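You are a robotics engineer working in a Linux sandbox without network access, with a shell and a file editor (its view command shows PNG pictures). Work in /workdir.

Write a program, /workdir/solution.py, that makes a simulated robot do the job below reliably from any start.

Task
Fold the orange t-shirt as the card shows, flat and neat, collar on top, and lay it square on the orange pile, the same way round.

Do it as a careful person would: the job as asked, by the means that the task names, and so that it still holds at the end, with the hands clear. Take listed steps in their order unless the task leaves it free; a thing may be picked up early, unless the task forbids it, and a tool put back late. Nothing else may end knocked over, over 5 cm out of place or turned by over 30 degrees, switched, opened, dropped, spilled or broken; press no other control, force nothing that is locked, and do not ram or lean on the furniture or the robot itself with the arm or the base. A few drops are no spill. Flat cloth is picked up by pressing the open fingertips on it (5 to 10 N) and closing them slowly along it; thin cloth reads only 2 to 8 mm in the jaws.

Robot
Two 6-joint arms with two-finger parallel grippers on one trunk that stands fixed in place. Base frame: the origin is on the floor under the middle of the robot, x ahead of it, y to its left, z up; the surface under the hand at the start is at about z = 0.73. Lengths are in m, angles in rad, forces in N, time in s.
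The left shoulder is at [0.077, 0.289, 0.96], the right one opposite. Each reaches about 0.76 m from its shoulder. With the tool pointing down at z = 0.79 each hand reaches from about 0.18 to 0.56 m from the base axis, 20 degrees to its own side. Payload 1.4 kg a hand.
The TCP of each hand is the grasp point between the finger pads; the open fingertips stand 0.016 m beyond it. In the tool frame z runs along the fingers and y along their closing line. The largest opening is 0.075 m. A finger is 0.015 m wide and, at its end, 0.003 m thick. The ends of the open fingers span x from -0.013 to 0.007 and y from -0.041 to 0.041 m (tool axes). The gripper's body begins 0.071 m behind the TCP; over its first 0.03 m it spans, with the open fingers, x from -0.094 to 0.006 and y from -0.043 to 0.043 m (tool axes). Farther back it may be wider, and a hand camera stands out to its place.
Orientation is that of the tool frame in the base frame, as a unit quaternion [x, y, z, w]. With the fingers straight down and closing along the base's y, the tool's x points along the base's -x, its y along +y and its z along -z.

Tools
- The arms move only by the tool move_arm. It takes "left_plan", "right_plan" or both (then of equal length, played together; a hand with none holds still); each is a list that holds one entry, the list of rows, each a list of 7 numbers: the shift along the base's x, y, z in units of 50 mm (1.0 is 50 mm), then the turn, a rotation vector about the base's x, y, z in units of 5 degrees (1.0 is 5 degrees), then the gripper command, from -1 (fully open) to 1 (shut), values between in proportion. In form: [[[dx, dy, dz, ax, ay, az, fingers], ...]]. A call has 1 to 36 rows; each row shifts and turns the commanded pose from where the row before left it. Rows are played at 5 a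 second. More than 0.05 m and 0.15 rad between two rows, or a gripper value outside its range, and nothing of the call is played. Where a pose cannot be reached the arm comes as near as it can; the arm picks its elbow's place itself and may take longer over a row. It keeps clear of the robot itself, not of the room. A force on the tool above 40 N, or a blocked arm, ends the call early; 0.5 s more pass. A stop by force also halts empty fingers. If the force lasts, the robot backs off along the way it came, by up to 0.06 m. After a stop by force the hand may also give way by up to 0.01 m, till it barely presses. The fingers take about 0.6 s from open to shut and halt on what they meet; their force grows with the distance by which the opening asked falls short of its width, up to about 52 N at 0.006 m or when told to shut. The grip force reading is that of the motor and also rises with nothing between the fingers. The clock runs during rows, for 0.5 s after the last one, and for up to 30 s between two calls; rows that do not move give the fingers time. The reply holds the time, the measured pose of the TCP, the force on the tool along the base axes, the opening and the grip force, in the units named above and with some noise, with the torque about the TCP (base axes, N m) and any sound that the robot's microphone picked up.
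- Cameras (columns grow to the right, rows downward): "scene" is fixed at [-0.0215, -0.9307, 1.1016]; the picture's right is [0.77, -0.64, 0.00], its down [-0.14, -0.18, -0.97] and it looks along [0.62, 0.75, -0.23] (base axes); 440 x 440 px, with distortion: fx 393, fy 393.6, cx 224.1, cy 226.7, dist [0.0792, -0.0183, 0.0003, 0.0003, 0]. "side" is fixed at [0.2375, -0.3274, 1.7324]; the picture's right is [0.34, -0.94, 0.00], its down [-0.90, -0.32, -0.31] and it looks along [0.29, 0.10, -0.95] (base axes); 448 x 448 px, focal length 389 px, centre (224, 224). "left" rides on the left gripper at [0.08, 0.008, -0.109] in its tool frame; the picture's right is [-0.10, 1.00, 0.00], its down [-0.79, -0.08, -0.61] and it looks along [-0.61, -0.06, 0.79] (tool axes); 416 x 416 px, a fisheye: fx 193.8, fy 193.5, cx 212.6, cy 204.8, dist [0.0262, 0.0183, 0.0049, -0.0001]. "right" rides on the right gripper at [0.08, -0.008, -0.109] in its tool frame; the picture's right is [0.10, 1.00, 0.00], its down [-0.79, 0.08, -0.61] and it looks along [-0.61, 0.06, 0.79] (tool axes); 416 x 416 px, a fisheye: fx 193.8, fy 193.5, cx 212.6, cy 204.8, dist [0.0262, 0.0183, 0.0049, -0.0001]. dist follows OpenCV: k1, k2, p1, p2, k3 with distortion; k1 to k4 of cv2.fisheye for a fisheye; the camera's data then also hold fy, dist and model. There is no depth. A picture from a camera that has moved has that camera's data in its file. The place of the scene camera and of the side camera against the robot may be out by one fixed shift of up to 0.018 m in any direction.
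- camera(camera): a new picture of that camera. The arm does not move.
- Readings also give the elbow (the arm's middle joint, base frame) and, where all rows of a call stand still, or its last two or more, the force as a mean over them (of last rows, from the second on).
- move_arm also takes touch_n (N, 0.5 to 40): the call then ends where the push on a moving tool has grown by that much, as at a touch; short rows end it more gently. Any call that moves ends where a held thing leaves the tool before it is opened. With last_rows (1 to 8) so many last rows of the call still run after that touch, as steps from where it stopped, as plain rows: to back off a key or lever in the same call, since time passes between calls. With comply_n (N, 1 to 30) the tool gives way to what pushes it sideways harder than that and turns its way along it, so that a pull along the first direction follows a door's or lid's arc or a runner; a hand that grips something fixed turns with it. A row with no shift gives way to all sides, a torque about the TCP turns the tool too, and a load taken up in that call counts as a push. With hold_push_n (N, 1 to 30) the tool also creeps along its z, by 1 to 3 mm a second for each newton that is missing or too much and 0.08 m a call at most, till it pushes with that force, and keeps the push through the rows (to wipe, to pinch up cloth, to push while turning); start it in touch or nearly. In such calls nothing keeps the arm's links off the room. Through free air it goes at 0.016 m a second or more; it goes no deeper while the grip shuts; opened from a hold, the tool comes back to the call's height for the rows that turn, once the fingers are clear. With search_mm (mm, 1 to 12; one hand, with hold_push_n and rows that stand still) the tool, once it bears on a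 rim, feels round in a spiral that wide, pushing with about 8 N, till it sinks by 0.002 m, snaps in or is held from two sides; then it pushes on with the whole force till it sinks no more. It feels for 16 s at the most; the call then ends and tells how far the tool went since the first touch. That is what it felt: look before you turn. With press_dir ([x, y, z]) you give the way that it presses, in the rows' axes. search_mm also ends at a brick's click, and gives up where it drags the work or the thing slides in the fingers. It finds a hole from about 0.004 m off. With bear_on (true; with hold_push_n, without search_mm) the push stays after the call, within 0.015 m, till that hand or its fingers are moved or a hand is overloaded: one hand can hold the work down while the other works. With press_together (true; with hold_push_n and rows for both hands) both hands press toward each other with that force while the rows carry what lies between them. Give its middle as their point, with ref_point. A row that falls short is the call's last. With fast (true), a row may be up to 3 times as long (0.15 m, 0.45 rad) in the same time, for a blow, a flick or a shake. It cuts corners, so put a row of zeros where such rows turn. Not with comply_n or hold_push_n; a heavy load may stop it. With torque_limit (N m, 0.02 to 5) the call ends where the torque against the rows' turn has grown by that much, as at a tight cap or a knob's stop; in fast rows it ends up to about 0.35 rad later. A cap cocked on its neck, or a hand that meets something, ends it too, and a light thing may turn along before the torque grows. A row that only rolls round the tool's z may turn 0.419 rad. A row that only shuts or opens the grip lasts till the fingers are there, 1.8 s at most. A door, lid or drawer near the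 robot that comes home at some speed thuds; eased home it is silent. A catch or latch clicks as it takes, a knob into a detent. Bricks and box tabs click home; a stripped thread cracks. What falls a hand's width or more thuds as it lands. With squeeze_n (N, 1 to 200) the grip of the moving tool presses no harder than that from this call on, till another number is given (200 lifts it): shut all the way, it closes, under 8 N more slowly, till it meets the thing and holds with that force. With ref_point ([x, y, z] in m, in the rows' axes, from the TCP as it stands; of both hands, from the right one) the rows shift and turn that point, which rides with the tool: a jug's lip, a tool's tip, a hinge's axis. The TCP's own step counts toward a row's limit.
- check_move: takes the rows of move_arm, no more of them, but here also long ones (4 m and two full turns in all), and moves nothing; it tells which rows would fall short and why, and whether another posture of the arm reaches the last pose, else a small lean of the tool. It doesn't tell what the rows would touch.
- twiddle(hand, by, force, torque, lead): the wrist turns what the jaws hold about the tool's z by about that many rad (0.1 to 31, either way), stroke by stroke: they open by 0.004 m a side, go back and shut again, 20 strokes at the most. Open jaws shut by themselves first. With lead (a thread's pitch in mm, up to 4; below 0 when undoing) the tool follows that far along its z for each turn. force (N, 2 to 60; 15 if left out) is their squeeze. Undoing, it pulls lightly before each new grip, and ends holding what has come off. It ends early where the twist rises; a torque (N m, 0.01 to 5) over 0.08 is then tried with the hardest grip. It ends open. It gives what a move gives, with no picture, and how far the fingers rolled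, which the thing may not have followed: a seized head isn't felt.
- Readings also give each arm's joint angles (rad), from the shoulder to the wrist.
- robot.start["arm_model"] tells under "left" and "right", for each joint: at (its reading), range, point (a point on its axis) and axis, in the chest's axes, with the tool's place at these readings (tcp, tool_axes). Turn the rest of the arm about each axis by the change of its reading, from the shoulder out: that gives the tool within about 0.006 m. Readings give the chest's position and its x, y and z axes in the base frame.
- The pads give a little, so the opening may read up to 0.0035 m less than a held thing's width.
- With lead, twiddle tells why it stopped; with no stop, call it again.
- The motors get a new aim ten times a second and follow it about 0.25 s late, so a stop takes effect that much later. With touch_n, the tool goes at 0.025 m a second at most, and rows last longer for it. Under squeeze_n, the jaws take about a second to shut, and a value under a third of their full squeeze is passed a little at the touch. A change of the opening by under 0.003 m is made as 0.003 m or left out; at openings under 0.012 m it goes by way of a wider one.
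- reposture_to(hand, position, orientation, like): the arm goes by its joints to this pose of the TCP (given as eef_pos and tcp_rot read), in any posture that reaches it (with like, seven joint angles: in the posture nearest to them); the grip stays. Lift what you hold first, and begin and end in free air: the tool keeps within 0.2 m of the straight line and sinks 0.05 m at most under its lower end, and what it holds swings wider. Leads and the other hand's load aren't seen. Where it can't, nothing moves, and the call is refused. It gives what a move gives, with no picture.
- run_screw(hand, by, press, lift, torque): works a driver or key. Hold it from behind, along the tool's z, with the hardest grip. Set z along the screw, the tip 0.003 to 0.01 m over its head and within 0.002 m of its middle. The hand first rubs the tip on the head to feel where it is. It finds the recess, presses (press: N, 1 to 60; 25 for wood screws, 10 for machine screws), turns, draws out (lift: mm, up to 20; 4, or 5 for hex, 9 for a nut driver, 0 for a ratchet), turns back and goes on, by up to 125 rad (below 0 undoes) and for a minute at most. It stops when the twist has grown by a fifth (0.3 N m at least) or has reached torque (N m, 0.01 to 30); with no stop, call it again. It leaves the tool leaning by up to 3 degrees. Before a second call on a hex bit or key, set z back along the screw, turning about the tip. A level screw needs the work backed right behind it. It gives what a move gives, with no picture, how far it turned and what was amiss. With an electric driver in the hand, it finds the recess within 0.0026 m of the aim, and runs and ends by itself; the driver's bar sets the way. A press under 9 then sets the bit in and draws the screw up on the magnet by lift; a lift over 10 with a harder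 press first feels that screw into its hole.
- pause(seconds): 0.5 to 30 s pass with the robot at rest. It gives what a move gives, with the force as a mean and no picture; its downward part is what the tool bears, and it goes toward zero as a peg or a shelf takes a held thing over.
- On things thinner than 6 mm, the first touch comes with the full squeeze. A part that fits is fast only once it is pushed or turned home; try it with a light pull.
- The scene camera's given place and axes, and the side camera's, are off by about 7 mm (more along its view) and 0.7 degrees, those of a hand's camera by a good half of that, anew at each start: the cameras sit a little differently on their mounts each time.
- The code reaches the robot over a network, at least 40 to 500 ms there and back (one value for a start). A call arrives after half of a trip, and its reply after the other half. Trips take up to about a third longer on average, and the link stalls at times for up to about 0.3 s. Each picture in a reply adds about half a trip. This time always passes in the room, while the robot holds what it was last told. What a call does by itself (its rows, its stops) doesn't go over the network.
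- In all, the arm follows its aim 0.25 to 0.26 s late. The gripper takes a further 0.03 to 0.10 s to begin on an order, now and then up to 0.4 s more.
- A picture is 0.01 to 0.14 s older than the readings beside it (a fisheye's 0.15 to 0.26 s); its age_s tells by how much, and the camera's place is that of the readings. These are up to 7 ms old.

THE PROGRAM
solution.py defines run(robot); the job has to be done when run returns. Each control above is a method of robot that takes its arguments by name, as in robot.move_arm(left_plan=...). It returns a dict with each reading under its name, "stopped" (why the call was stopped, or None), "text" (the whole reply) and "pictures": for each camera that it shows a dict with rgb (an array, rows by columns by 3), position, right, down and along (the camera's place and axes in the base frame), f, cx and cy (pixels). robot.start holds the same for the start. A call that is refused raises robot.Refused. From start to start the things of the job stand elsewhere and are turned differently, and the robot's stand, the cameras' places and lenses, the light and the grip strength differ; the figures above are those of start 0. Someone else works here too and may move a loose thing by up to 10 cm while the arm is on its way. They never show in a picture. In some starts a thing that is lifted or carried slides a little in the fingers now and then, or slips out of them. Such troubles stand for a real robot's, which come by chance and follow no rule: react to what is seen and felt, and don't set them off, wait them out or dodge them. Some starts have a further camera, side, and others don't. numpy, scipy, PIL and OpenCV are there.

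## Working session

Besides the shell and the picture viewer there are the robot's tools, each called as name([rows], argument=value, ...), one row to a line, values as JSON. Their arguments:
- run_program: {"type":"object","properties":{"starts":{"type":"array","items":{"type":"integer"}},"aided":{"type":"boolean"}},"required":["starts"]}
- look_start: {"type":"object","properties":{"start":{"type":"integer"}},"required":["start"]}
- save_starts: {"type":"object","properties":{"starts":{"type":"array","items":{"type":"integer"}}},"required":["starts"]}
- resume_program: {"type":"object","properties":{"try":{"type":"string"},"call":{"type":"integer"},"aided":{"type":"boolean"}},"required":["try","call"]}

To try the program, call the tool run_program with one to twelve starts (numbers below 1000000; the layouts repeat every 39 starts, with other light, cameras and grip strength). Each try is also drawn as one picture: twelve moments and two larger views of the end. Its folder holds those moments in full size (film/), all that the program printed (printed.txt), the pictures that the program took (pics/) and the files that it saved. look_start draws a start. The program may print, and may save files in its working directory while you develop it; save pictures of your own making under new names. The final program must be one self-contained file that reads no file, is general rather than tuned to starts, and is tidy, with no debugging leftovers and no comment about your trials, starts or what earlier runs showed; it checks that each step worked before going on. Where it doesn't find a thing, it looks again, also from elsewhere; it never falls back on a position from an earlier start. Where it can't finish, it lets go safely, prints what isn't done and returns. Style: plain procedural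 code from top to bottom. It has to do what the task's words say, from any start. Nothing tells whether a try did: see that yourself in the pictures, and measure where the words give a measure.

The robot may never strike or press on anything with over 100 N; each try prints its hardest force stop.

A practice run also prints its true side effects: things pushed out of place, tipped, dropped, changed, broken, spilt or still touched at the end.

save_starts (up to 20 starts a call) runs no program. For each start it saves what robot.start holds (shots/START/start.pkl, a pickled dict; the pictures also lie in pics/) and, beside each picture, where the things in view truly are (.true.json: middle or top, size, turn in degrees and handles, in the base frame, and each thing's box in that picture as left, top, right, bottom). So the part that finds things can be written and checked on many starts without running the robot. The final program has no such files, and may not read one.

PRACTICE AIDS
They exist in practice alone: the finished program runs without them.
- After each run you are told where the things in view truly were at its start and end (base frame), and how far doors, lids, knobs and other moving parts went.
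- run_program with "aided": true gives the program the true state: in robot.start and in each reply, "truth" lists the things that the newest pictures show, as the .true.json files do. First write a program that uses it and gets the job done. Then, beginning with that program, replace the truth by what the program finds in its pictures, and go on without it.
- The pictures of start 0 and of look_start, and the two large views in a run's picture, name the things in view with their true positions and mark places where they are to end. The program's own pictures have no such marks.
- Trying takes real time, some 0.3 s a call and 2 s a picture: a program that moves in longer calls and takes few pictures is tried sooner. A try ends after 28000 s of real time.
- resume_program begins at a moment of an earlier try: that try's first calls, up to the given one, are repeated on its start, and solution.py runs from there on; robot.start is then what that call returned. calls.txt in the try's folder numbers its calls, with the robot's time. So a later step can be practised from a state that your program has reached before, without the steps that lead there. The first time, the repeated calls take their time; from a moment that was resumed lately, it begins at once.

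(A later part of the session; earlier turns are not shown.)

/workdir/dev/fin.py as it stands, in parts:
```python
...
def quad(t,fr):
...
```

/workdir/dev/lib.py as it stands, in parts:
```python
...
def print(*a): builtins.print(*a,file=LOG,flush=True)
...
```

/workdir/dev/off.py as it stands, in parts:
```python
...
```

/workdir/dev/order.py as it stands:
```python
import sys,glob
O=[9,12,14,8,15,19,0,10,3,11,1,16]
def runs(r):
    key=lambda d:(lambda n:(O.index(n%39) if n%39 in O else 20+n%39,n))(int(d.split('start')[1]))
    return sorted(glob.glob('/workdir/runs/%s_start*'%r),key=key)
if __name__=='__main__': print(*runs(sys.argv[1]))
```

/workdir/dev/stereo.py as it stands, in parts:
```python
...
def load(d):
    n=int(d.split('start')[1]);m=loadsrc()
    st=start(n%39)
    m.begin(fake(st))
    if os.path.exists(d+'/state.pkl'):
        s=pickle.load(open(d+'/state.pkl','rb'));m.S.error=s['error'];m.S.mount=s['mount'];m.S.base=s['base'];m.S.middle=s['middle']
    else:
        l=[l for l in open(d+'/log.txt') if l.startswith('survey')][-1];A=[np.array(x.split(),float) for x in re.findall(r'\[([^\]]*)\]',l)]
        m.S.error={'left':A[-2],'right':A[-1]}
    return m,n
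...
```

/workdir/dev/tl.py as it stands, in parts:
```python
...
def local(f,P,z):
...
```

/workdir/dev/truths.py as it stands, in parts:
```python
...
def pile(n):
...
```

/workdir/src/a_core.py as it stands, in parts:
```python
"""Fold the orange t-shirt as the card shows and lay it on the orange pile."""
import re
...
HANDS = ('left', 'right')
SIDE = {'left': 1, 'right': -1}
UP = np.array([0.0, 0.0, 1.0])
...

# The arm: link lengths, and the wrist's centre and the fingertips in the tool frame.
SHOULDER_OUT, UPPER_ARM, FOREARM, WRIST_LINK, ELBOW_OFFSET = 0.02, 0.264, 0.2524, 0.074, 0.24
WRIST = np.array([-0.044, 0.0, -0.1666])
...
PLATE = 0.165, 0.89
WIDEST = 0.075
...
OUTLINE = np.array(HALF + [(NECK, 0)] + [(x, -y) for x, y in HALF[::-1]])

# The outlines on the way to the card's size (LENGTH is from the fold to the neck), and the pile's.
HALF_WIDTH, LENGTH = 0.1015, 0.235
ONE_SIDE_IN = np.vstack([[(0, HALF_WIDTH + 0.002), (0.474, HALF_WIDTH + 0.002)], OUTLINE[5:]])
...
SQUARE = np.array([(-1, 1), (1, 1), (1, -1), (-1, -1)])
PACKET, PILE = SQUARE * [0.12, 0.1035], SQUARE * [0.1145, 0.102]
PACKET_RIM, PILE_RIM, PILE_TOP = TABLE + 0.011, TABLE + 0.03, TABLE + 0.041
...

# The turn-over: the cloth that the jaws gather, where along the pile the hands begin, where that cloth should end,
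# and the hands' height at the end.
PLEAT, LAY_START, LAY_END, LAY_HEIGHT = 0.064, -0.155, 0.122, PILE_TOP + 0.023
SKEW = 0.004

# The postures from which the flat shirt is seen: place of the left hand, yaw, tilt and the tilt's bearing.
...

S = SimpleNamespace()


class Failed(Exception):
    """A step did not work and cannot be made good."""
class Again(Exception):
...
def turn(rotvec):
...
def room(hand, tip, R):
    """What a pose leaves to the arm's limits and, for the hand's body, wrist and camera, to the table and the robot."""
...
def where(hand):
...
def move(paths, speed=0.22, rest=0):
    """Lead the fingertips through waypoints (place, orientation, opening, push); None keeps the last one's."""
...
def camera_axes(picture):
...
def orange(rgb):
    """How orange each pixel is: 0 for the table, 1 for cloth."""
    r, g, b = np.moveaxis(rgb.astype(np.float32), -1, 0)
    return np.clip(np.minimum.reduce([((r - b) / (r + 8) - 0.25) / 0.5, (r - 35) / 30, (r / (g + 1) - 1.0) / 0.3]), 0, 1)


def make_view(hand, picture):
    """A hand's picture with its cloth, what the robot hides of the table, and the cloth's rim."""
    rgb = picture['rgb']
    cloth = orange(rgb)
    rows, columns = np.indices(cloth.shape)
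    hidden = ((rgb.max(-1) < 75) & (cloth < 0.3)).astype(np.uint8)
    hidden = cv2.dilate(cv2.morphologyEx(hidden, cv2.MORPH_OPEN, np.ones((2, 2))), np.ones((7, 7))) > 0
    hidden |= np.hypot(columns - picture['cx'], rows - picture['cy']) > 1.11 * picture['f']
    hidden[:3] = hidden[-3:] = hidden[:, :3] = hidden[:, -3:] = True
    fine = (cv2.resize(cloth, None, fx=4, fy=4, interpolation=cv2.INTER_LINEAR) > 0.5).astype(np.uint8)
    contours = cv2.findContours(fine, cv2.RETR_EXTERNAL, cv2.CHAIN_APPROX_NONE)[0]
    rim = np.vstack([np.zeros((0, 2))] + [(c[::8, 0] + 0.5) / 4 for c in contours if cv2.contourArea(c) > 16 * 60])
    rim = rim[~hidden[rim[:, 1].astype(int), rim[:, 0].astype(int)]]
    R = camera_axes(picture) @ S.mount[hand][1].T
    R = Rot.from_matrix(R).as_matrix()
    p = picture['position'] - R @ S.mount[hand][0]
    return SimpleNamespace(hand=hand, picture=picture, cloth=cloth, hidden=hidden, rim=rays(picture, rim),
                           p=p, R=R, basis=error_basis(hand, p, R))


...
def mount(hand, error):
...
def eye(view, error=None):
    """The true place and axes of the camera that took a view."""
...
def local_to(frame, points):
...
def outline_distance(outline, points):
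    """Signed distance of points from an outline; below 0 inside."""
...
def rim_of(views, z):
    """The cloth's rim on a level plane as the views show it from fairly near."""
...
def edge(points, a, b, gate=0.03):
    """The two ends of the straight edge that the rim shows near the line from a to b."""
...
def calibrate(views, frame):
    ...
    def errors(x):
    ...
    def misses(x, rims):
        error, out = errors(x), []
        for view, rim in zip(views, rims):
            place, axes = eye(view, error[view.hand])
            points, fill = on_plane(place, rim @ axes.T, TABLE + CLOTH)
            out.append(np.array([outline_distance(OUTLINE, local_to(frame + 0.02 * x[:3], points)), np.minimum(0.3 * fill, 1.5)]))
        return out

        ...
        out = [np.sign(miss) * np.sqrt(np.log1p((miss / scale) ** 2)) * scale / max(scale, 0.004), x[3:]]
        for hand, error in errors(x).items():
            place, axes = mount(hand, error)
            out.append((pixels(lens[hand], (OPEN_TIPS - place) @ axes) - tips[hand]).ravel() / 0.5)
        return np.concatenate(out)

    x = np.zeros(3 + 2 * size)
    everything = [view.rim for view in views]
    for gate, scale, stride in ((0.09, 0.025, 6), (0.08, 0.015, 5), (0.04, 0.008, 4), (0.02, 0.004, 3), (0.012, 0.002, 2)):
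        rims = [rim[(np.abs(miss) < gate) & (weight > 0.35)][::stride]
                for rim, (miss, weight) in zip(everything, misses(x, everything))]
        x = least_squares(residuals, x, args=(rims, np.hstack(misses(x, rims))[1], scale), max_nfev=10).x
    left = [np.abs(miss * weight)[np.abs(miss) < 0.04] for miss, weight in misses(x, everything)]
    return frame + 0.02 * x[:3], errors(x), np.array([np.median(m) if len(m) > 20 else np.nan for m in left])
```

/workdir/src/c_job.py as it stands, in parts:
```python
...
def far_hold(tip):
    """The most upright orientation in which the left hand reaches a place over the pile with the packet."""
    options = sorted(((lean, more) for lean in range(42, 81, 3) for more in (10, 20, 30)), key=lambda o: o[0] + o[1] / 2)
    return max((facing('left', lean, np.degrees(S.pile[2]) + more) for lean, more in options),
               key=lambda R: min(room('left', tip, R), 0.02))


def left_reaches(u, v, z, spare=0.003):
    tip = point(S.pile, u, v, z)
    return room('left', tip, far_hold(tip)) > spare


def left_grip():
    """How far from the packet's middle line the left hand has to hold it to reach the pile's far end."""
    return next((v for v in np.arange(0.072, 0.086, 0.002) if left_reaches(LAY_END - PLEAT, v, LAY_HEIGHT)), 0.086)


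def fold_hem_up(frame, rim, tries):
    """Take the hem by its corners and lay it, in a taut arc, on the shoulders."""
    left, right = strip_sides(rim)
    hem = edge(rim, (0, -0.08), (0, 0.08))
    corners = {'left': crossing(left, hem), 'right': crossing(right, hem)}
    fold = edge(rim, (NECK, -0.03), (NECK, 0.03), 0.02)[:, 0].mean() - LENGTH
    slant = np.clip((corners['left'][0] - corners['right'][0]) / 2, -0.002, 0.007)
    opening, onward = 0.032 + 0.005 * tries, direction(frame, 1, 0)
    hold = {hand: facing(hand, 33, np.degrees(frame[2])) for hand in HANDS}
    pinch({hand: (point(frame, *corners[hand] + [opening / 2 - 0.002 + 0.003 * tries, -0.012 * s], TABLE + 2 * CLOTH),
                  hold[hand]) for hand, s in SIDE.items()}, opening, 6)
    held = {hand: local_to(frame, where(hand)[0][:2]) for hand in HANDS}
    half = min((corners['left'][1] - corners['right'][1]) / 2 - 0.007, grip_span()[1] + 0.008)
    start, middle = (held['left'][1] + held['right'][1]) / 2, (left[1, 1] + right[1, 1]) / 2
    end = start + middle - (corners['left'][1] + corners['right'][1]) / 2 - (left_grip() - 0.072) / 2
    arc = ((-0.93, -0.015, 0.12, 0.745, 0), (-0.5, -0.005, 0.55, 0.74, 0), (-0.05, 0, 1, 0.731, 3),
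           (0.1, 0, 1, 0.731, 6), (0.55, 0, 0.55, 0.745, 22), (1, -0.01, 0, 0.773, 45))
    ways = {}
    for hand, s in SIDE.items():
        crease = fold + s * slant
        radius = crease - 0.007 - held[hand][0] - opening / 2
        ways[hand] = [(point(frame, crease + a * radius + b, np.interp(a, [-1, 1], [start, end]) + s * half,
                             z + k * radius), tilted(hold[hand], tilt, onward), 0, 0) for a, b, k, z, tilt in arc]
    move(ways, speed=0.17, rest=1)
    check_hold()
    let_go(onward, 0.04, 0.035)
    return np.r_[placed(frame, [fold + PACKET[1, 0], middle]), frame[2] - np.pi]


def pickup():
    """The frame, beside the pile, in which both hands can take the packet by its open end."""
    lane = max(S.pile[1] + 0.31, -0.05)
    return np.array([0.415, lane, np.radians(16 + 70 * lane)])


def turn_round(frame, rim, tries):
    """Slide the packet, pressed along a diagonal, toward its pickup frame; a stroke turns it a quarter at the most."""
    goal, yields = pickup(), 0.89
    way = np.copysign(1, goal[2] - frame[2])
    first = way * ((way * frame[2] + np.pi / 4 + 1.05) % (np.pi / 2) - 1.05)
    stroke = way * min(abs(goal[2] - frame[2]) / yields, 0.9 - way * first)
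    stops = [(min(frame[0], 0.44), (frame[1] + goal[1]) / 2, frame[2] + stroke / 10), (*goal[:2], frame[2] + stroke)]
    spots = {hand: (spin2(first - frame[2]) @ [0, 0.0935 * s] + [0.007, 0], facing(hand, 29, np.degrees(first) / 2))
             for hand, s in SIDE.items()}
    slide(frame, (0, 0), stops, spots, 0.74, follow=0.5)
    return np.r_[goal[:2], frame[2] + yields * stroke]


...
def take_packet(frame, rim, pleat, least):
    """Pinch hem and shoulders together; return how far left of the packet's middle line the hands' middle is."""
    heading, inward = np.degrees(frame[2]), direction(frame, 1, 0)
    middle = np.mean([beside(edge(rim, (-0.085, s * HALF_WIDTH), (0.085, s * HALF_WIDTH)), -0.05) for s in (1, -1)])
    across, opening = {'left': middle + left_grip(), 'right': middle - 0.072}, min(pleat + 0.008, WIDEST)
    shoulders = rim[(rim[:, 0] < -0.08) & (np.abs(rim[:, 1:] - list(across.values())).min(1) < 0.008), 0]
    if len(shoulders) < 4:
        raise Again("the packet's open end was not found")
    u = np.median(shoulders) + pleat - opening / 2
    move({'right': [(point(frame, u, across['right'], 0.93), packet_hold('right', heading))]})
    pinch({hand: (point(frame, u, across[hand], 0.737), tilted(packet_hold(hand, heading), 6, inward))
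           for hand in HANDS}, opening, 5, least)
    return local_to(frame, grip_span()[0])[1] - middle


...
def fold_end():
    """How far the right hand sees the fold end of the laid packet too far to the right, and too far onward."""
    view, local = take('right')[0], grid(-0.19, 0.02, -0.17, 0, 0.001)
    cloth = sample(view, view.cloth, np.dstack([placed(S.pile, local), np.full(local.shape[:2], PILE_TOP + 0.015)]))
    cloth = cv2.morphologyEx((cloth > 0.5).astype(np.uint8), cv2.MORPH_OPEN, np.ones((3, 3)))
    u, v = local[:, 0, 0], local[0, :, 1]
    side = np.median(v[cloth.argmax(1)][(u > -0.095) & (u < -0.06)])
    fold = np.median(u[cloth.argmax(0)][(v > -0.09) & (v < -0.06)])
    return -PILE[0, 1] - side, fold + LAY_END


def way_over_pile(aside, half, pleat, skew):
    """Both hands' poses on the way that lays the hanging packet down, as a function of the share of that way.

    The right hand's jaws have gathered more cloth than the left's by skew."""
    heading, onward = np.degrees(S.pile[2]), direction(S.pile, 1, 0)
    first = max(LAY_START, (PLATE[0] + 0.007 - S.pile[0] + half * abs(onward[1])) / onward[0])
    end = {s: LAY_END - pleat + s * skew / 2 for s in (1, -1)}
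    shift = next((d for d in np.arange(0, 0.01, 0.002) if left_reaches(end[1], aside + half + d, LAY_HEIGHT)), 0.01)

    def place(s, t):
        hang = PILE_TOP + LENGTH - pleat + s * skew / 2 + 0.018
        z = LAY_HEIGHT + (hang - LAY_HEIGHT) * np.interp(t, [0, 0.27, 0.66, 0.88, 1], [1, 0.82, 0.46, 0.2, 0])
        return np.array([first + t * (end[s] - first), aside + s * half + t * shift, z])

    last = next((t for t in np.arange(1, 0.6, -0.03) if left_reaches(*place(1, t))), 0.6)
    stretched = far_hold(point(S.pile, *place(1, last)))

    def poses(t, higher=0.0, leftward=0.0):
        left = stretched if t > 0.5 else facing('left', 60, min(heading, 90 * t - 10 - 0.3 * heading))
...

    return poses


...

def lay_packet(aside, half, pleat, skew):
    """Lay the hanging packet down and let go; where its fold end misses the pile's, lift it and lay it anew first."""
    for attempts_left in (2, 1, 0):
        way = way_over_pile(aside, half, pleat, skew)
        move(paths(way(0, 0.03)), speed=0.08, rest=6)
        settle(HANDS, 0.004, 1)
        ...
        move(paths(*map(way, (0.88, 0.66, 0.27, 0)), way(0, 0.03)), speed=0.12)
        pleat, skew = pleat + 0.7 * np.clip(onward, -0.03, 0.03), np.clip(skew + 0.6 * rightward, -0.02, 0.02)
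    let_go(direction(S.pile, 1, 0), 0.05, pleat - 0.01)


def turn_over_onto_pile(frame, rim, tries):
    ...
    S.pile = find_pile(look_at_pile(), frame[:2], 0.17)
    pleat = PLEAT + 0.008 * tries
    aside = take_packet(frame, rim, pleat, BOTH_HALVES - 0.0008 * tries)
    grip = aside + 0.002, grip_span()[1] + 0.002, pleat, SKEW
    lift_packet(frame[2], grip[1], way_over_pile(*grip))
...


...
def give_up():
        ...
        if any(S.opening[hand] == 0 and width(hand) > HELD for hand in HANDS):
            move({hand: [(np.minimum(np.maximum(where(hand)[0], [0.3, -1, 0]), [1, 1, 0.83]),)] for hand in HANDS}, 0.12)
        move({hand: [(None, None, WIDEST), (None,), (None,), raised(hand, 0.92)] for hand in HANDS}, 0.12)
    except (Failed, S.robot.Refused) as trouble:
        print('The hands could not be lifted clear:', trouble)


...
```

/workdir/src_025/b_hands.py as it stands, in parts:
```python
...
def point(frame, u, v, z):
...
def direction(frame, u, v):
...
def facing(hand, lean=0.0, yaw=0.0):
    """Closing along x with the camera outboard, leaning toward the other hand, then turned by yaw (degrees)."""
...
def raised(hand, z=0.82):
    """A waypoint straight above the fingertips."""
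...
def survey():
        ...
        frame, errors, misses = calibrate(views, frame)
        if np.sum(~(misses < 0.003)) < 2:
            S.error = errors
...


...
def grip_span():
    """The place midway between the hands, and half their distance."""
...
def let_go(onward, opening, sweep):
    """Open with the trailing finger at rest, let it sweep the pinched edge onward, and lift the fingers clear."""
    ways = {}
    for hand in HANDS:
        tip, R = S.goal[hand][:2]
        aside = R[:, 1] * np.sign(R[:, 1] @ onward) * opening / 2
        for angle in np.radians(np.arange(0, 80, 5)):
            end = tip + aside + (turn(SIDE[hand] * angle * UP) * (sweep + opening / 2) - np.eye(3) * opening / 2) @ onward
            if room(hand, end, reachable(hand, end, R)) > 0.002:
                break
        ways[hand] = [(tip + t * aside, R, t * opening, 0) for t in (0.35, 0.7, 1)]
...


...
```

View /tmp/a.png

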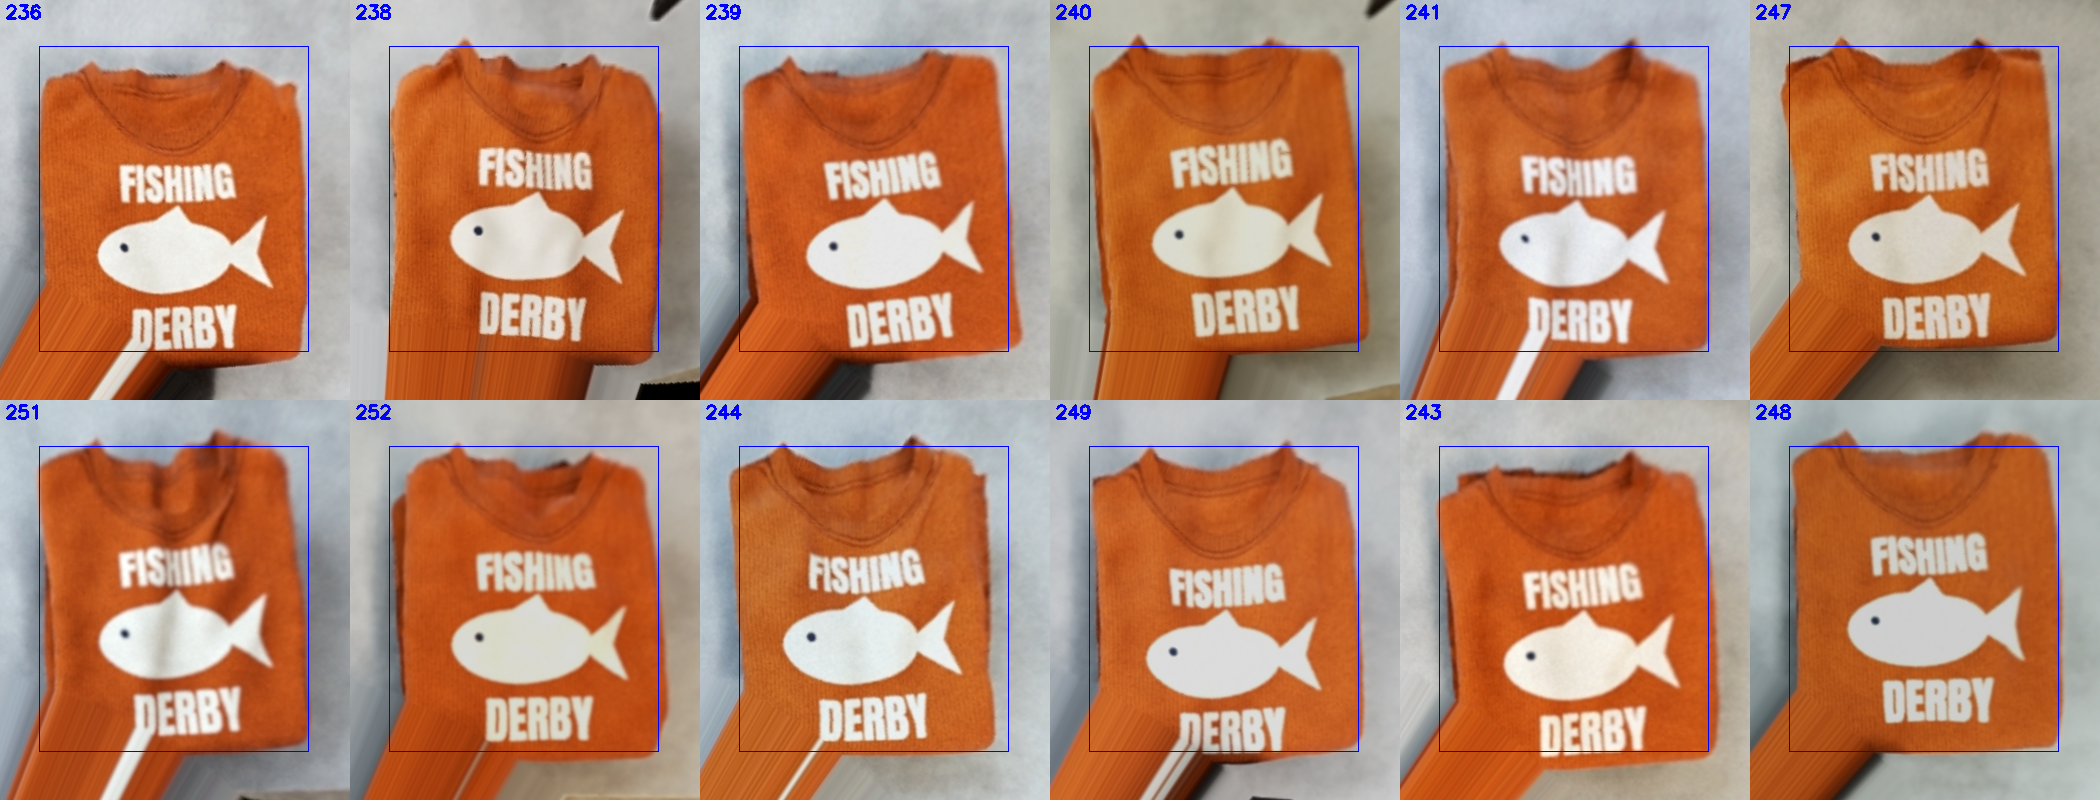

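```bash
cd /workdir && python3 dev/pilecrop.py 026 end2; cp /tmp/a.png /tmp/b.png; cat dev/ends.py | head -30
```

```text
"""ends.py RUN set starts... : stereo of a saved set"""
import sys;sys.path.insert(0,'/workdir/dev')
from stereo import *
from multiprocessing import Pool
def one(a):
    run,name,n=a;d=f'/workdir/runs/{run}_start{n}'
    try:
        m,n=load(d);t=truths.pile(n)[0];fr=np.r_[t['centre'][:2],np.radians(t['yaw']+90)]
        V=[m.make_view(c,p) for c,p in pickle.load(open(d+f'/set_{name}.pkl','rb'))]
        return draw(*heights(m,V,fr),0.771,f'{n} {name}',SIZE)
    except FileNotFoundError: return [np.zeros((int(SIZE*16/15),SIZE,3),np.uint8)]*2
SIZE=300
if __name__=='__main__':
    names=sys.argv[2].split(',');st=sys.argv[3:]
    R=Pool(2).map(one,[(sys.argv[1],k,n) for k in names for n in st])
    rows=[]
    for i in range(len(names)):
        r=R[i*len(st):(i+1)*len(st)];rows+=[np.hstack([x[0] for x in r]),np.hstack([x[1] for x in r])]
    cv2.imwrite('/tmp/a.png',np.vstack(rows))
```

View /tmp/b.png

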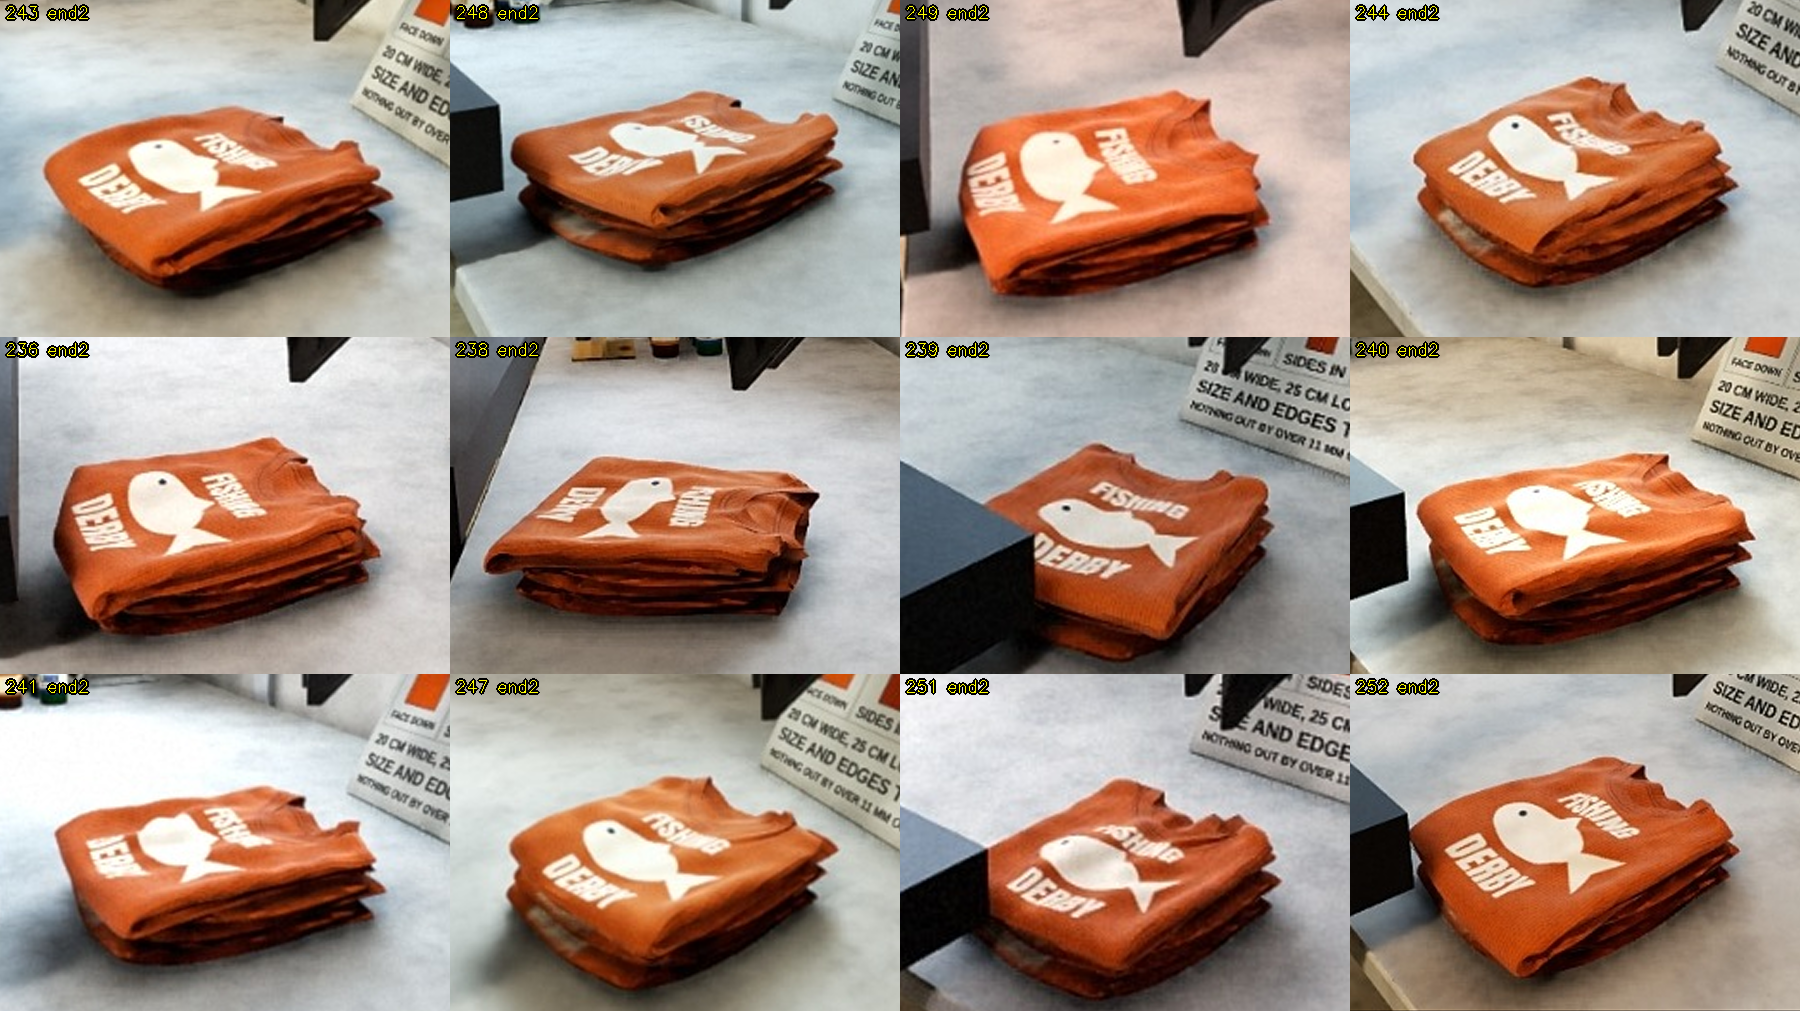

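```bash
cd /workdir
sed -n 1,25p dev/stereo.py; cat > dev/plen.py <<'EOF'
import sys;sys.path.insert(0,'/workdir/dev')
from stereo import *
import order,tl,fin,re
R=[]
for run in sys.argv[1].split(','):
  for d in order.runs(run):
    m,n=load(d);log=open(d+'/log.txt').read();out=[]
    for name in('packet','round'):
        f=np.array(re.findall(r'SEE %s guess .* found \[(.*)\]'%name,log)[-1].split(),float)
        V=[m.make_view(c,p) for c,p in pickle.load(open(d+f'/set_{name}.pkl','rb'))];rim=m.local_to(f,m.rim_of(V,m.PACKET_RIM));rim=rim[np.abs(m.outline_distance(m.PACKET,rim))<0.06]
        fold=m.edge(rim,(0.12,-0.08),(0.12,0.08));op=m.edge(rim,(-0.12,-0.08),(-0.12,0.08))
        sh=[np.median(rim[(rim[:,0]<-0.08)&(np.abs(rim[:,1]-v)<0.008),0]) for v in(0.072,-0.072)]
        w=[m.edge(rim,(-0.085,s*0.1015),(0.085,s*0.1015)) for s in(1,-1)]
        out+=[1e3*(fold-op)[:,0].mean(),1e3*(fold[1,0]-sh[0]),1e3*(fold[0,0]-sh[1]),1e3*(w[0]-w[1])[:,1].mean()]
    T=tl.load(d);t=T.get('mid0' if run=='026' else 'laid');q=fin.quad(t,t['pile']);e=T['end2'];nk=tl.local(e['pile'],e['neck'],0.771)[0];qe=fin.quad(e,e['pile'])
    row=out+[q[0][0],q[1][0],(q[0][1]+q[1][1])/2,nk[0]-(qe[0][0]+qe[1][0])/2];R.append(row);print(n,*['%5.0f'%x for x in row])
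R=np.array(R);np.set_printoptions(precision=2,suppress=True,linewidth=200);print(R.mean(0),R.std(0),sep='\n')
X=np.c_[R[:,4:7],R[:,5]-R[:,6],R[:,8:],R[:,8]-R[:,9]];print(np.corrcoef(X.T)[:4,4:])
EOF
python3 dev/plen.py 025,026
```

```text
"""height map of the packet from the last hand views of a run"""
import sys,re;sys.path.insert(0,'/workdir/dev')
from off import *
import truths
def load(d):
    n=int(d.split('start')[1]);m=loadsrc()
    st=start(n%39)
    m.begin(fake(st))
    if os.path.exists(d+'/state.pkl'):
        s=pickle.load(open(d+'/state.pkl','rb'));m.S.error=s['error'];m.S.mount=s['mount'];m.S.base=s['base'];m.S.middle=s['middle']
    else:
        l=[l for l in open(d+'/log.txt') if l.startswith('survey')][-1];A=[np.array(x.split(),float) for x in re.findall(r'\[([^\]]*)\]',l)]
        m.S.error={'left':A[-2],'right':A[-1]}
    return m,n
def heights(m,V,frame,res=0.002,zs=np.arange(0.726,0.85,0.002),r=(0.16,0.15),win=3.0):
    uv=m.grid(-r[0],r[0],-r[1],r[1],res)[::-1,::-1];xy=m.placed(frame,uv.reshape(-1,2)).reshape(uv.shape)
    G=[]
    for v in V:
        g=np.log(v.picture['rgb'].astype(np.float32)+12);G.append(g)
    C=[];COL=[]
    for z in zs:
        P=np.concatenate([xy,np.full(xy.shape[:2]+(1,),z)],-1)
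        I=np.array([m.sample(v,g,P) for v,g in zip(V,G)]);ok=np.array([m.sample(v,v.hidden.astype(np.float32),P)<0.1 for v in V])
        I0=I;I=np.array([i-0.85*cv2.GaussianBlur(i,(0,0),8) for i in I])
        w=ok[...,None].astype(np.float32);n=w.sum(0);mu=(I*w).sum(0)/np.maximum(n,1)
204   237   244   237   222   239   242   239   214  -134  -115    -8   216
207   240   239   240   210   240   237   243   209  -115  -128     2   222
209   240   239   243   224   242   239   242   208  -129  -127    -0   226
203   237   237   239   210   238   235   240   205  -109  -124   -12   214
210   239   240   238   213   239   239   240   211  -113  -106   -22   214
214   239   241   238   213   242   240   243   211  -125  -123   -10   222
195   244   244   244   204   246   247   244   200  -133  -126    -6   230
205   235   235   237   212   237   236   235   208  -101   -98    -1   198
198   239   237   241   210   240   238   240   210  -127  -124    -8   223
206   239   234   244   205   239   232   244   205  -112  -113    -7   216
196   240   239   239   210   240   239   240   206  -128  -111   -11   222
211   235   241   231   201   232   234   230   204  -120  -108   -12   216
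243   243   244   243   211   245   247   244   209  -133  -136    -2   226
248   240   243   241   208   243   244   242   205  -134  -123   -17   236
249   236   241   239   216   238   241   233   211  -112  -120    -7   213
244   240   243   240   202   241   250   232   199  -110  -122     6   218
236   244   245   247   214   246   248   246   212  -114  -132    -2   222
238   248   246   253   215   249   247   250   210  -112  -138     8   230
239   239   241   241   203   243   244   242   205  -119  -122   -16   224
240   240   241   241   210   242   243   241   205  -117  -121    -7   226
241   241   243   237   209   237   238   235   207  -122  -122    -5   228
247   235   234   235   211   235   234   234   209  -105  -115    -8   214
251   239   240   239   219   243   245   242   202  -122  -127    -5   228
252   242   242   240   208   244   243   241   205  -122  -137   -16   226
[ 239.67  240.4   240.31  210.85  240.88  240.86  240.16  207.12 -119.5  -121.58   -6.92  221.15]
[3.04 3.35 4.16 5.75 3.71 4.79 4.62 3.65 9.3  9.61 7.12 7.7 ]
[[-0.31 -0.74  0.3   0.63  0.38]
 [-0.3  -0.58  0.3   0.52  0.25]
 [-0.28 -0.6   0.13  0.55  0.29]
 [-0.03  0.    0.16 -0.01 -0.03]]
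```

```bash
cd /workdir && rm -rf src_026 && cp -r src src_026 && python3 - <<'EOF'
def sub(s,a,b):
    assert s.count(a)==1,(s.count(a),a)
    return s.replace(a,b)
p='src/a_core.py';s=open(p).read()
s=sub(s,'''"""Fold the orange t-shirt as the card shows and lay it on the orange pile."""''','''"""Fold the orange t-shirt as the card shows (face down, sides in, hem up, turn over) and lay it on the orange pile.

The hands' cameras find the shirt and the pile. The flat shirt's outline also serves to learn how far the soft arms
are from where they read. Between the folds the shirt is slid round on the table, to where both hands reach it.
A frame is (x, y, angle) on the table; u runs along its angle and v to the left of it.
"""''')
s=sub(s,'''# The arm: link lengths, and the wrist's centre and the fingertips in the tool frame.
''','''# The arm: link lengths; wrist, fingertips and body in the tool frame; the front and top of the plate that the arms
# stand on; the jaws' largest opening; and the joints' stiffness (N m per rad) and the lag that friction gives them.
''')
s=sub(s,'''# The turn-over: the cloth that the jaws gather, where along the pile the hands begin, where that cloth should end,
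# and the hands' height at the end.
PLEAT, LAY_START, LAY_END, LAY_HEIGHT = 0.064, -0.155, 0.122, PILE_TOP + 0.023
SKEW = 0.004
''','''# The turn-over: how far from the packet's middle line the hands hold it, the cloth that their jaws gather, and how
# much more of it the right ones do; where along the pile the hands begin, and their height at the end.
GRIP, PLEAT, SKEW = 0.072, 0.064, 0.004
LAY_START, LAY_HEIGHT = -0.155, PILE_TOP + 0.023
''')
s=sub(s,'''S = SimpleNamespace()
''','''# What is known so far: the robot, its last readings, the arms' errors and aims, and the pile's frame.
S = SimpleNamespace()
''')
s=sub(s,'''    return np.clip(np.minimum.reduce([((r - b) / (r + 8) - 0.25) / 0.5, (r - 35) / 30, (r / (g + 1) - 1.0) / 0.3]), 0, 1)
''','''    vivid, bright, reddish = ((r - b) / (r + 8) - 0.25) / 0.5, (r - 35) / 30, (r / (g + 1) - 1.0) / 0.3
    return np.clip(np.minimum.reduce([vivid, bright, reddish]), 0, 1)
''')
s=sub(s,'''    R = camera_axes(picture) @ S.mount[hand][1].T
    R = Rot.from_matrix(R).as_matrix()
''','''    R = Rot.from_matrix(camera_axes(picture) @ S.mount[hand][1].T).as_matrix()
''')
s=sub(s,'''            out.append(np.array([outline_distance(OUTLINE, local_to(frame + 0.02 * x[:3], points)), np.minimum(0.3 * fill, 1.5)]))
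''','''            miss = outline_distance(OUTLINE, local_to(frame + 0.02 * x[:3], points))
            out.append(np.array([miss, np.minimum(0.3 * fill, 1.5)]))
''')
s=sub(s,'''    for gate, scale, stride in ((0.09, 0.025, 6), (0.08, 0.015, 5), (0.04, 0.008, 4), (0.02, 0.004, 3), (0.012, 0.002, 2)):
''','''    for gate, scale, stride in zip((0.09, 0.08, 0.04, 0.02, 0.012), (0.025, 0.015, 0.008, 0.004, 0.002), (6, 5, 4, 3, 2)):
'''.replace("zip((0.09, 0.08, 0.04, 0.02, 0.012), (0.025, 0.015, 0.008, 0.004, 0.002), (6, 5, 4, 3, 2))","((0.09, 0.025, 6), (0.08, 0.015, 5), (0.04, 0.008, 4), (0.02, 0.004, 3),\n                                (0.012, 0.002, 2))"))
s=sub(s,'''    left = [np.abs(miss * weight)[np.abs(miss) < 0.04] for miss, weight in misses(x, everything)]
    return frame + 0.02 * x[:3], errors(x), np.array([np.median(m) if len(m) > 20 else np.nan for m in left])''','''    remains = [np.abs(miss * weight)[np.abs(miss) < 0.04] for miss, weight in misses(x, everything)]
    return frame + 0.02 * x[:3], errors(x), np.array([np.median(m) if len(m) > 20 else np.inf for m in remains])''')
open(p,'w').write(s)

p='src/b_hands.py';s=open(p).read()
s=sub(s,"if np.sum(~(misses < 0.003)) < 2:","if np.sum(misses > 0.003) < 2:")
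s=sub(s,'''        for angle in np.radians(np.arange(0, 80, 5)):
            end = tip + aside + (turn(SIDE[hand] * angle * UP) * (sweep + opening / 2) - np.eye(3) * opening / 2) @ onward
''','''        for angle in np.radians(np.arange(0, 80, 5)):
            swept = (sweep + opening / 2) * turn(SIDE[hand] * angle * UP) @ onward
            end = tip + aside + swept - opening / 2 * onward
''')
s=sub(s,'''    """Open with the trailing finger at rest, let it sweep the pinched edge onward, and lift the fingers clear."""''','''    """Open with the trailing finger at rest, let it sweep the pinched edge onward, and lift the fingers clear.

    Where an arm is at its full stretch, the sweep bends toward that arm's side."""''')
open(p,'w').write(s)

p='src/c_job.py';s=open(p).read()
s=sub(s,'''    options = sorted(((lean, more) for lean in range(42, 81, 3) for more in (10, 20, 30)), key=lambda o: o[0] + o[1] / 2)
    return max((facing('left', lean, np.degrees(S.pile[2]) + more) for lean, more in options),
''','''    options = sorted((lean + yaw / 2, lean, yaw) for lean in range(42, 81, 3) for yaw in (10, 20, 30))
    return max((facing('left', lean, np.degrees(S.pile[2]) + yaw) for _, lean, yaw in options),
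''')
s=sub(s,'''def left_reaches(u, v, z, spare=0.003):
    tip = point(S.pile, u, v, z)
    return room('left', tip, far_hold(tip)) > spare
''','''def left_reaches(u, v, z):
    tip = point(S.pile, u, v, z)
    return room('left', tip, far_hold(tip)) > 0.003
''')
s=sub(s,'''    return next((v for v in np.arange(0.072, 0.086, 0.002) if left_reaches(LAY_END - PLEAT, v, LAY_HEIGHT)), 0.086)
''','''    return next((v for v in np.arange(GRIP, 0.086, 0.002) if left_reaches(HALF_LENGTH - PLEAT, v, LAY_HEIGHT)), 0.086)
''')
s=sub(s,"(left_grip() - 0.072) / 2","(left_grip() - GRIP) / 2")
s=sub(s,"[fold + PACKET[1, 0], middle]","[fold + HALF_LENGTH, middle]")
s=sub(s,'''def pickup():''','''def packet_length(rim):
    """The packet's length from its shoulders to its fold, which has to be about the card's."""
    shoulders, fold = (edge(rim, (s * HALF_LENGTH, -0.08), (s * HALF_LENGTH, 0.08))[:, 0].mean() for s in (-1, 1))
    if abs(fold - shoulders - 2 * HALF_LENGTH) > 0.025:
        raise Failed('the hem is not folded up to the right length')
    return fold - shoulders


def pickup():''')
s=sub(s,'''    goal, yields = pickup(), 0.89
''','''    packet_length(rim)
    goal, yields = pickup(), 0.89
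''')
s=sub(s,"'right': middle - 0.072}","'right': middle - GRIP}")
s=sub(s,"return -PILE[0, 1] - side, fold + LAY_END","return -PILE[0, 1] - side, fold + 0.123")
a=s.index('def way_over_pile(');b=s.index('    last = next((t for t')
s=s[:a]+'''def way_over_pile(aside, half, drop, skew):
    """Both hands' poses on the way that lays the hanging packet down, as a function of the share of that way.

    The packet hangs by drop below the hands, by skew less at the right one than at the left."""
    heading, onward = np.degrees(S.pile[2]), direction(S.pile, 1, 0)
    first = max(LAY_START, (PLATE[0] + 0.007 - S.pile[0] + half * abs(onward[1])) / onward[0])
    end = {s: drop + s * skew / 2 - PILE[1, 0] for s in (1, -1)}
    shift = next((d for d in np.arange(0, 0.01, 0.002) if left_reaches(end[1], aside + half + d, LAY_HEIGHT)), 0.01)

    def place(s, t):
        hang = PILE_TOP + drop + s * skew / 2 + 0.016
        z = LAY_HEIGHT + (hang - LAY_HEIGHT) * np.interp(t, [0, 0.27, 0.66, 0.88, 1], [1, 0.82, 0.46, 0.2, 0])
        return np.array([first + t * (end[s] - first), aside + s * half + t * shift, z])

'''+s[b:]
s=sub(s,"def lay_packet(aside, half, pleat, skew):","def lay_packet(aside, half, drop, skew):")
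s=sub(s,"way = way_over_pile(aside, half, pleat, skew)","way = way_over_pile(aside, half, drop, skew)")
s=sub(s,"pleat, skew = pleat + 0.7 * np.clip(onward, -0.03, 0.03), np.clip","drop, skew = drop - 0.7 * np.clip(onward, -0.03, 0.03), np.clip")
s=sub(s,"let_go(direction(S.pile, 1, 0), 0.05, pleat - 0.01)","let_go(direction(S.pile, 1, 0), 0.05, 2 * PILE[1, 0] - drop)")
s=sub(s,'''    pleat = PLEAT + 0.008 * tries
''','''    pleat = PLEAT + 0.008 * tries
    drop = packet_length(rim) - pleat
''')
s=sub(s,"grip_span()[1] + 0.002, pleat, SKEW","grip_span()[1] + 0.002, drop, SKEW")
s=sub(s,'''            move({hand: [(np.minimum(np.maximum(where(hand)[0], [0.3, -1, 0]), [1, 1, 0.83]),)] for hand in HANDS}, 0.12)
        move({hand: [(None, None, WIDEST), (None,), (None,), raised(hand, 0.92)] for hand in HANDS}, 0.12)
''','''            move({hand: [(np.clip(where(hand)[0], [0.3, -1, 0], [1, 1, 0.83]),)] for hand in HANDS}, speed=0.12)
        move({hand: [(None, None, WIDEST), (None,), (None,), raised(hand, 0.92)] for hand in HANDS}, speed=0.12)
''')
open(p,'w').write(s)
p='src/a_core.py';s=open(p).read()
s=sub(s,"HALF_WIDTH, LENGTH = 0.1015, 0.235","HALF_WIDTH, HALF_LENGTH, FOLD_TO_NECK = 0.1015, 0.12, 0.235")
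s=sub(s,"# The outlines on the way to the card's size (LENGTH is from the fold to the neck), and the pile's.","# The card's size, the shirt's outlines on the way to it, and the pile's outline, with the heights of their rims.")
s=sub(s,"SQUARE * [0.12, 0.1035]","SQUARE * [HALF_LENGTH, HALF_WIDTH + 0.002]")
open(p,'w').write(s)
p='src/c_job.py';s=open(p).read()
s=sub(s,"mean() - LENGTH","mean() - FOLD_TO_NECK")
open(p,'w').write(s)
EOF
awk 'length>120{print FILENAME": "FNR": "length}' src/*.py; grep -n "LENGTH\b" src/*.py | grep -v HALF_LENGTH; python3 -m pyflakes --version 2>/dev/null; sed -n '/^def fold_end/,$p' src/c_job.py
```

```text
def fold_end():
    """How far the right hand sees the fold end of the laid packet too far to the right, and too far onward."""
    view, local = take('right')[0], grid(-0.19, 0.02, -0.17, 0, 0.001)
    cloth = sample(view, view.cloth, np.dstack([placed(S.pile, local), np.full(local.shape[:2], PILE_TOP + 0.015)]))
    cloth = cv2.morphologyEx((cloth > 0.5).astype(np.uint8), cv2.MORPH_OPEN, np.ones((3, 3)))
    u, v = local[:, 0, 0], local[0, :, 1]
    side = np.median(v[cloth.argmax(1)][(u > -0.095) & (u < -0.06)])
    fold = np.median(u[cloth.argmax(0)][(v > -0.09) & (v < -0.06)])
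    return -PILE[0, 1] - side, fold + 0.123


def way_over_pile(aside, half, drop, skew):
    """Both hands' poses on the way that lays the hanging packet down, as a function of the share of that way.

    The packet hangs by drop below the hands, by skew less at the right one than at the left."""
    heading, onward = np.degrees(S.pile[2]), direction(S.pile, 1, 0)
    first = max(LAY_START, (PLATE[0] + 0.007 - S.pile[0] + half * abs(onward[1])) / onward[0])
    end = {s: drop + s * skew / 2 - PILE[1, 0] for s in (1, -1)}
    shift = next((d for d in np.arange(0, 0.01, 0.002) if left_reaches(end[1], aside + half + d, LAY_HEIGHT)), 0.01)

    def place(s, t):
        hang = PILE_TOP + drop + s * skew / 2 + 0.016
        z = LAY_HEIGHT + (hang - LAY_HEIGHT) * np.interp(t, [0, 0.27, 0.66, 0.88, 1], [1, 0.82, 0.46, 0.2, 0])
        return np.array([first + t * (end[s] - first), aside + s * half + t * shift, z])

    last = next((t for t in np.arange(1, 0.6, -0.03) if left_reaches(*place(1, t))), 0.6)
    stretched = far_hold(point(S.pile, *place(1, last)))

    def poses(t, higher=0.0, leftward=0.0):
        left = stretched if t > 0.5 else facing('left', 60, min(heading, 90 * t - 10 - 0.3 * heading))
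        right = tilted(packet_hold('right', heading), np.interp(t, [0.66, 1], [0, 8]), onward)
        return {'left': (point(S.pile, *place(1, min(t, last)) + [0, leftward, higher]), left, 0, 0),
                'right': (point(S.pile, *place(-1, t) + [0, leftward, higher]), right, 0, 0)}

    return poses


def lift_packet(heading, half, way):
    """Raise the pinched end till the packet hangs, and carry it to above the start of the way over the pile."""
    def carried(at, u, z, lean=40):
        return {hand: (point(at, u, s * half, z), packet_hold(hand, np.degrees(at[2]), lean), 0, 0)
                for hand, s in SIDE.items()}

    x, y, z = np.mean([pose[0] for pose in way(0, 0.035).values()], 0)
    start = np.r_[grip_span()[0], heading]
    midway = (start + [x, y, S.pile[2]]) / 2
    move(paths(carried(start, 0.01, 0.8), carried(start, 0.035, 0.88), carried(start, 0.06, 0.95),
               carried(start, 0.05, z, 45), carried(midway, 0.03, z, 50), way(0, 0.035, 0.03), way(0, 0.032, 0.008)),
         speed=0.13)


def lay_packet(aside, half, drop, skew):
    """Lay the hanging packet down and let go; where its fold end misses the pile's, lift it and lay it anew first."""
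    for attempts_left in (2, 1, 0):
        way = way_over_pile(aside, half, drop, skew)
        move(paths(way(0, 0.03)), speed=0.08, rest=6)
        settle(HANDS, 0.004, 1)
        check_hold()
        move(paths(*map(way, (0, 0.27, 0.66, 0.88, 1))), speed=0.12, rest=3)
        rightward, onward = fold_end()
        if rightward < 0.009 and abs(onward) < 0.012 or not attempts_left or not holding():
            break
        move(paths(*map(way, (0.88, 0.66, 0.27, 0)), way(0, 0.03)), speed=0.12)
        drop, skew = drop - 0.7 * np.clip(onward, -0.03, 0.03), np.clip(skew + 0.6 * rightward, -0.02, 0.02)
    let_go(direction(S.pile, 1, 0), 0.05, 2 * PILE[1, 0] - drop)


def turn_over_onto_pile(frame, rim, tries):
    """Lift the packet by its open end till it hangs, and lay it on the pile from the near edge on, collar up."""
    for _ in range(3):
        if np.any(np.abs(frame - pickup()) > [0.025, 0.025, 0.11]):
            frame, rim = find(PACKET, turn_round(frame, rim, tries), PACKET_RIM)
    move({'left': [((0.36, 0.25, 0.95), facing('left', 25, np.degrees(frame[2])))]})
    S.pile = find_pile(look_at_pile(), frame[:2], 0.17)
    pleat = PLEAT + 0.008 * tries
    drop = packet_length(rim) - pleat
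    aside = take_packet(frame, rim, pleat, BOTH_HALVES - 0.0008 * tries)
    grip = aside + 0.002, grip_span()[1] + 0.002, drop, SKEW
    lift_packet(frame[2], grip[1], way_over_pile(*grip))
    lay_packet(*grip)
    move({'left': [(where('left')[0] + [0, 0.1, 0.06], facing('left', 55)), ((0.36, 0.2, 0.97), facing('left', 25))]})
    return S.pile


def stroke_collar():
    """Stroke the top toward the collar with the right hand's open fingers, so that the pinched end lies flat."""
    heading, ways = np.degrees(S.pile[2]), [raised('right', 0.86)]
    for v in (-0.048, 0.048):
        ways += [(point(S.pile, u, v, PILE_TOP + z), tool(heading, 20, heading), 0.048, 0)
                 for u, z in ((-0.01, 0.07), (0, 0.032), (0.05, 0.028), (0.13, 0.025), (0.135, 0.07))]
    move({'right': ways}, speed=0.12)


def pat_flat(u):
    """Pat a row across the packet with the right hand's open fingers."""
    ways = [raised('right', 0.86)]
    for v in (0.08, 0.04, 0, -0.04, -0.08):
        ways += [(point(S.pile, u, v, PILE_TOP + z), tool(np.degrees(S.pile[2]) - 90), 0.045, 0)
                 for z in (0.06, 0.02, 0.007, 0.006, 0.02, 0.06)]
    move({'right': ways}, speed=0.15)


def overhang():
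    """How far the cloth on the pile is seen to stand out beyond the pile's outline."""
    local = grid(-0.22, 0.22, -0.22, 0.22, 0.004)
    cloth, seen = plan_view(look_at_pile(), placed(S.pile, local), PILE_TOP + 0.005)
    out = outline_distance(PILE, local.reshape(-1, 2)).reshape(seen.shape)
    mask = cv2.morphologyEx((seen & (cloth > 0.5) | (out < 0)).astype(np.uint8), cv2.MORPH_OPEN, np.ones((3, 3)))
    labels = cv2.connectedComponents(mask)[1]
    return out[labels == labels[out < -0.05][0]].max()


def do(step, outline, guess, z):
    """Find the shirt in the shape that the last step should have left, and do the next, up to three times."""
    for tries in range(3):
        guess, rim = find(outline, guess, z)
        try:
            return step(guess, rim, tries)
        except Again as trouble:
            reason = str(trouble)
    raise Failed(reason)


def give_up():
    """Lower what the hands hold, open them and lift them clear."""
    for hand in HANDS:
        S.goal[hand] = (*where(hand), S.opening[hand], 0.0)
    try:
        if any(S.opening[hand] == 0 and width(hand) > HELD for hand in HANDS):
            move({hand: [(np.clip(where(hand)[0], [0.3, -1, 0], [1, 1, 0.83]),)] for hand in HANDS}, speed=0.12)
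        move({hand: [(None, None, WIDEST), (None,), (None,), raised(hand, 0.92)] for hand in HANDS}, speed=0.12)
    except (Failed, S.robot.Refused) as trouble:
        print('The hands could not be lifted clear:', trouble)


def run(robot):
    begin(robot)
    steps = (('turning the shirt sideways', turn_sideways, OUTLINE, 0.003),
             ('turning it face down', turn_face_down, OUTLINE, 0.003),
             ('folding its sides in', fold_second_side, ONE_SIDE_IN, 0.003),
             ('turning its hem toward the robot', turn_collar_away, STRIP, 0.007),
             ('folding its hem up', fold_hem_up, STRIP, 0.007),
             ('turning the packet sideways', turn_round, PACKET, 0.011),
             ('turning its open end toward the robot', turn_round, PACKET, 0.011),
             ('turning it over onto the pile', turn_over_onto_pile, PACKET, 0.011))
    todo = [name for name, *_ in steps] + ['smoothing it']
    try:
        frame, views = survey()
        S.pile = find_pile(views, placed(frame, MIDDLE), 0.27)
        for _, step, outline, height in steps:
            frame = do(step, outline, frame, TABLE + height)
            todo.pop(0)
        stroke_collar()
        for u in (-0.077, -0.01, 0.06):
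            pat_flat(u)
        if overhang() > 0.027:
            print('Not done: the shirt is on the pile, but not square with it.')
    except (Failed, robot.Refused) as trouble:
        give_up()
        print('Stopped, because %s. Not done: %s.' % (trouble, ', '.join(todo)))
```

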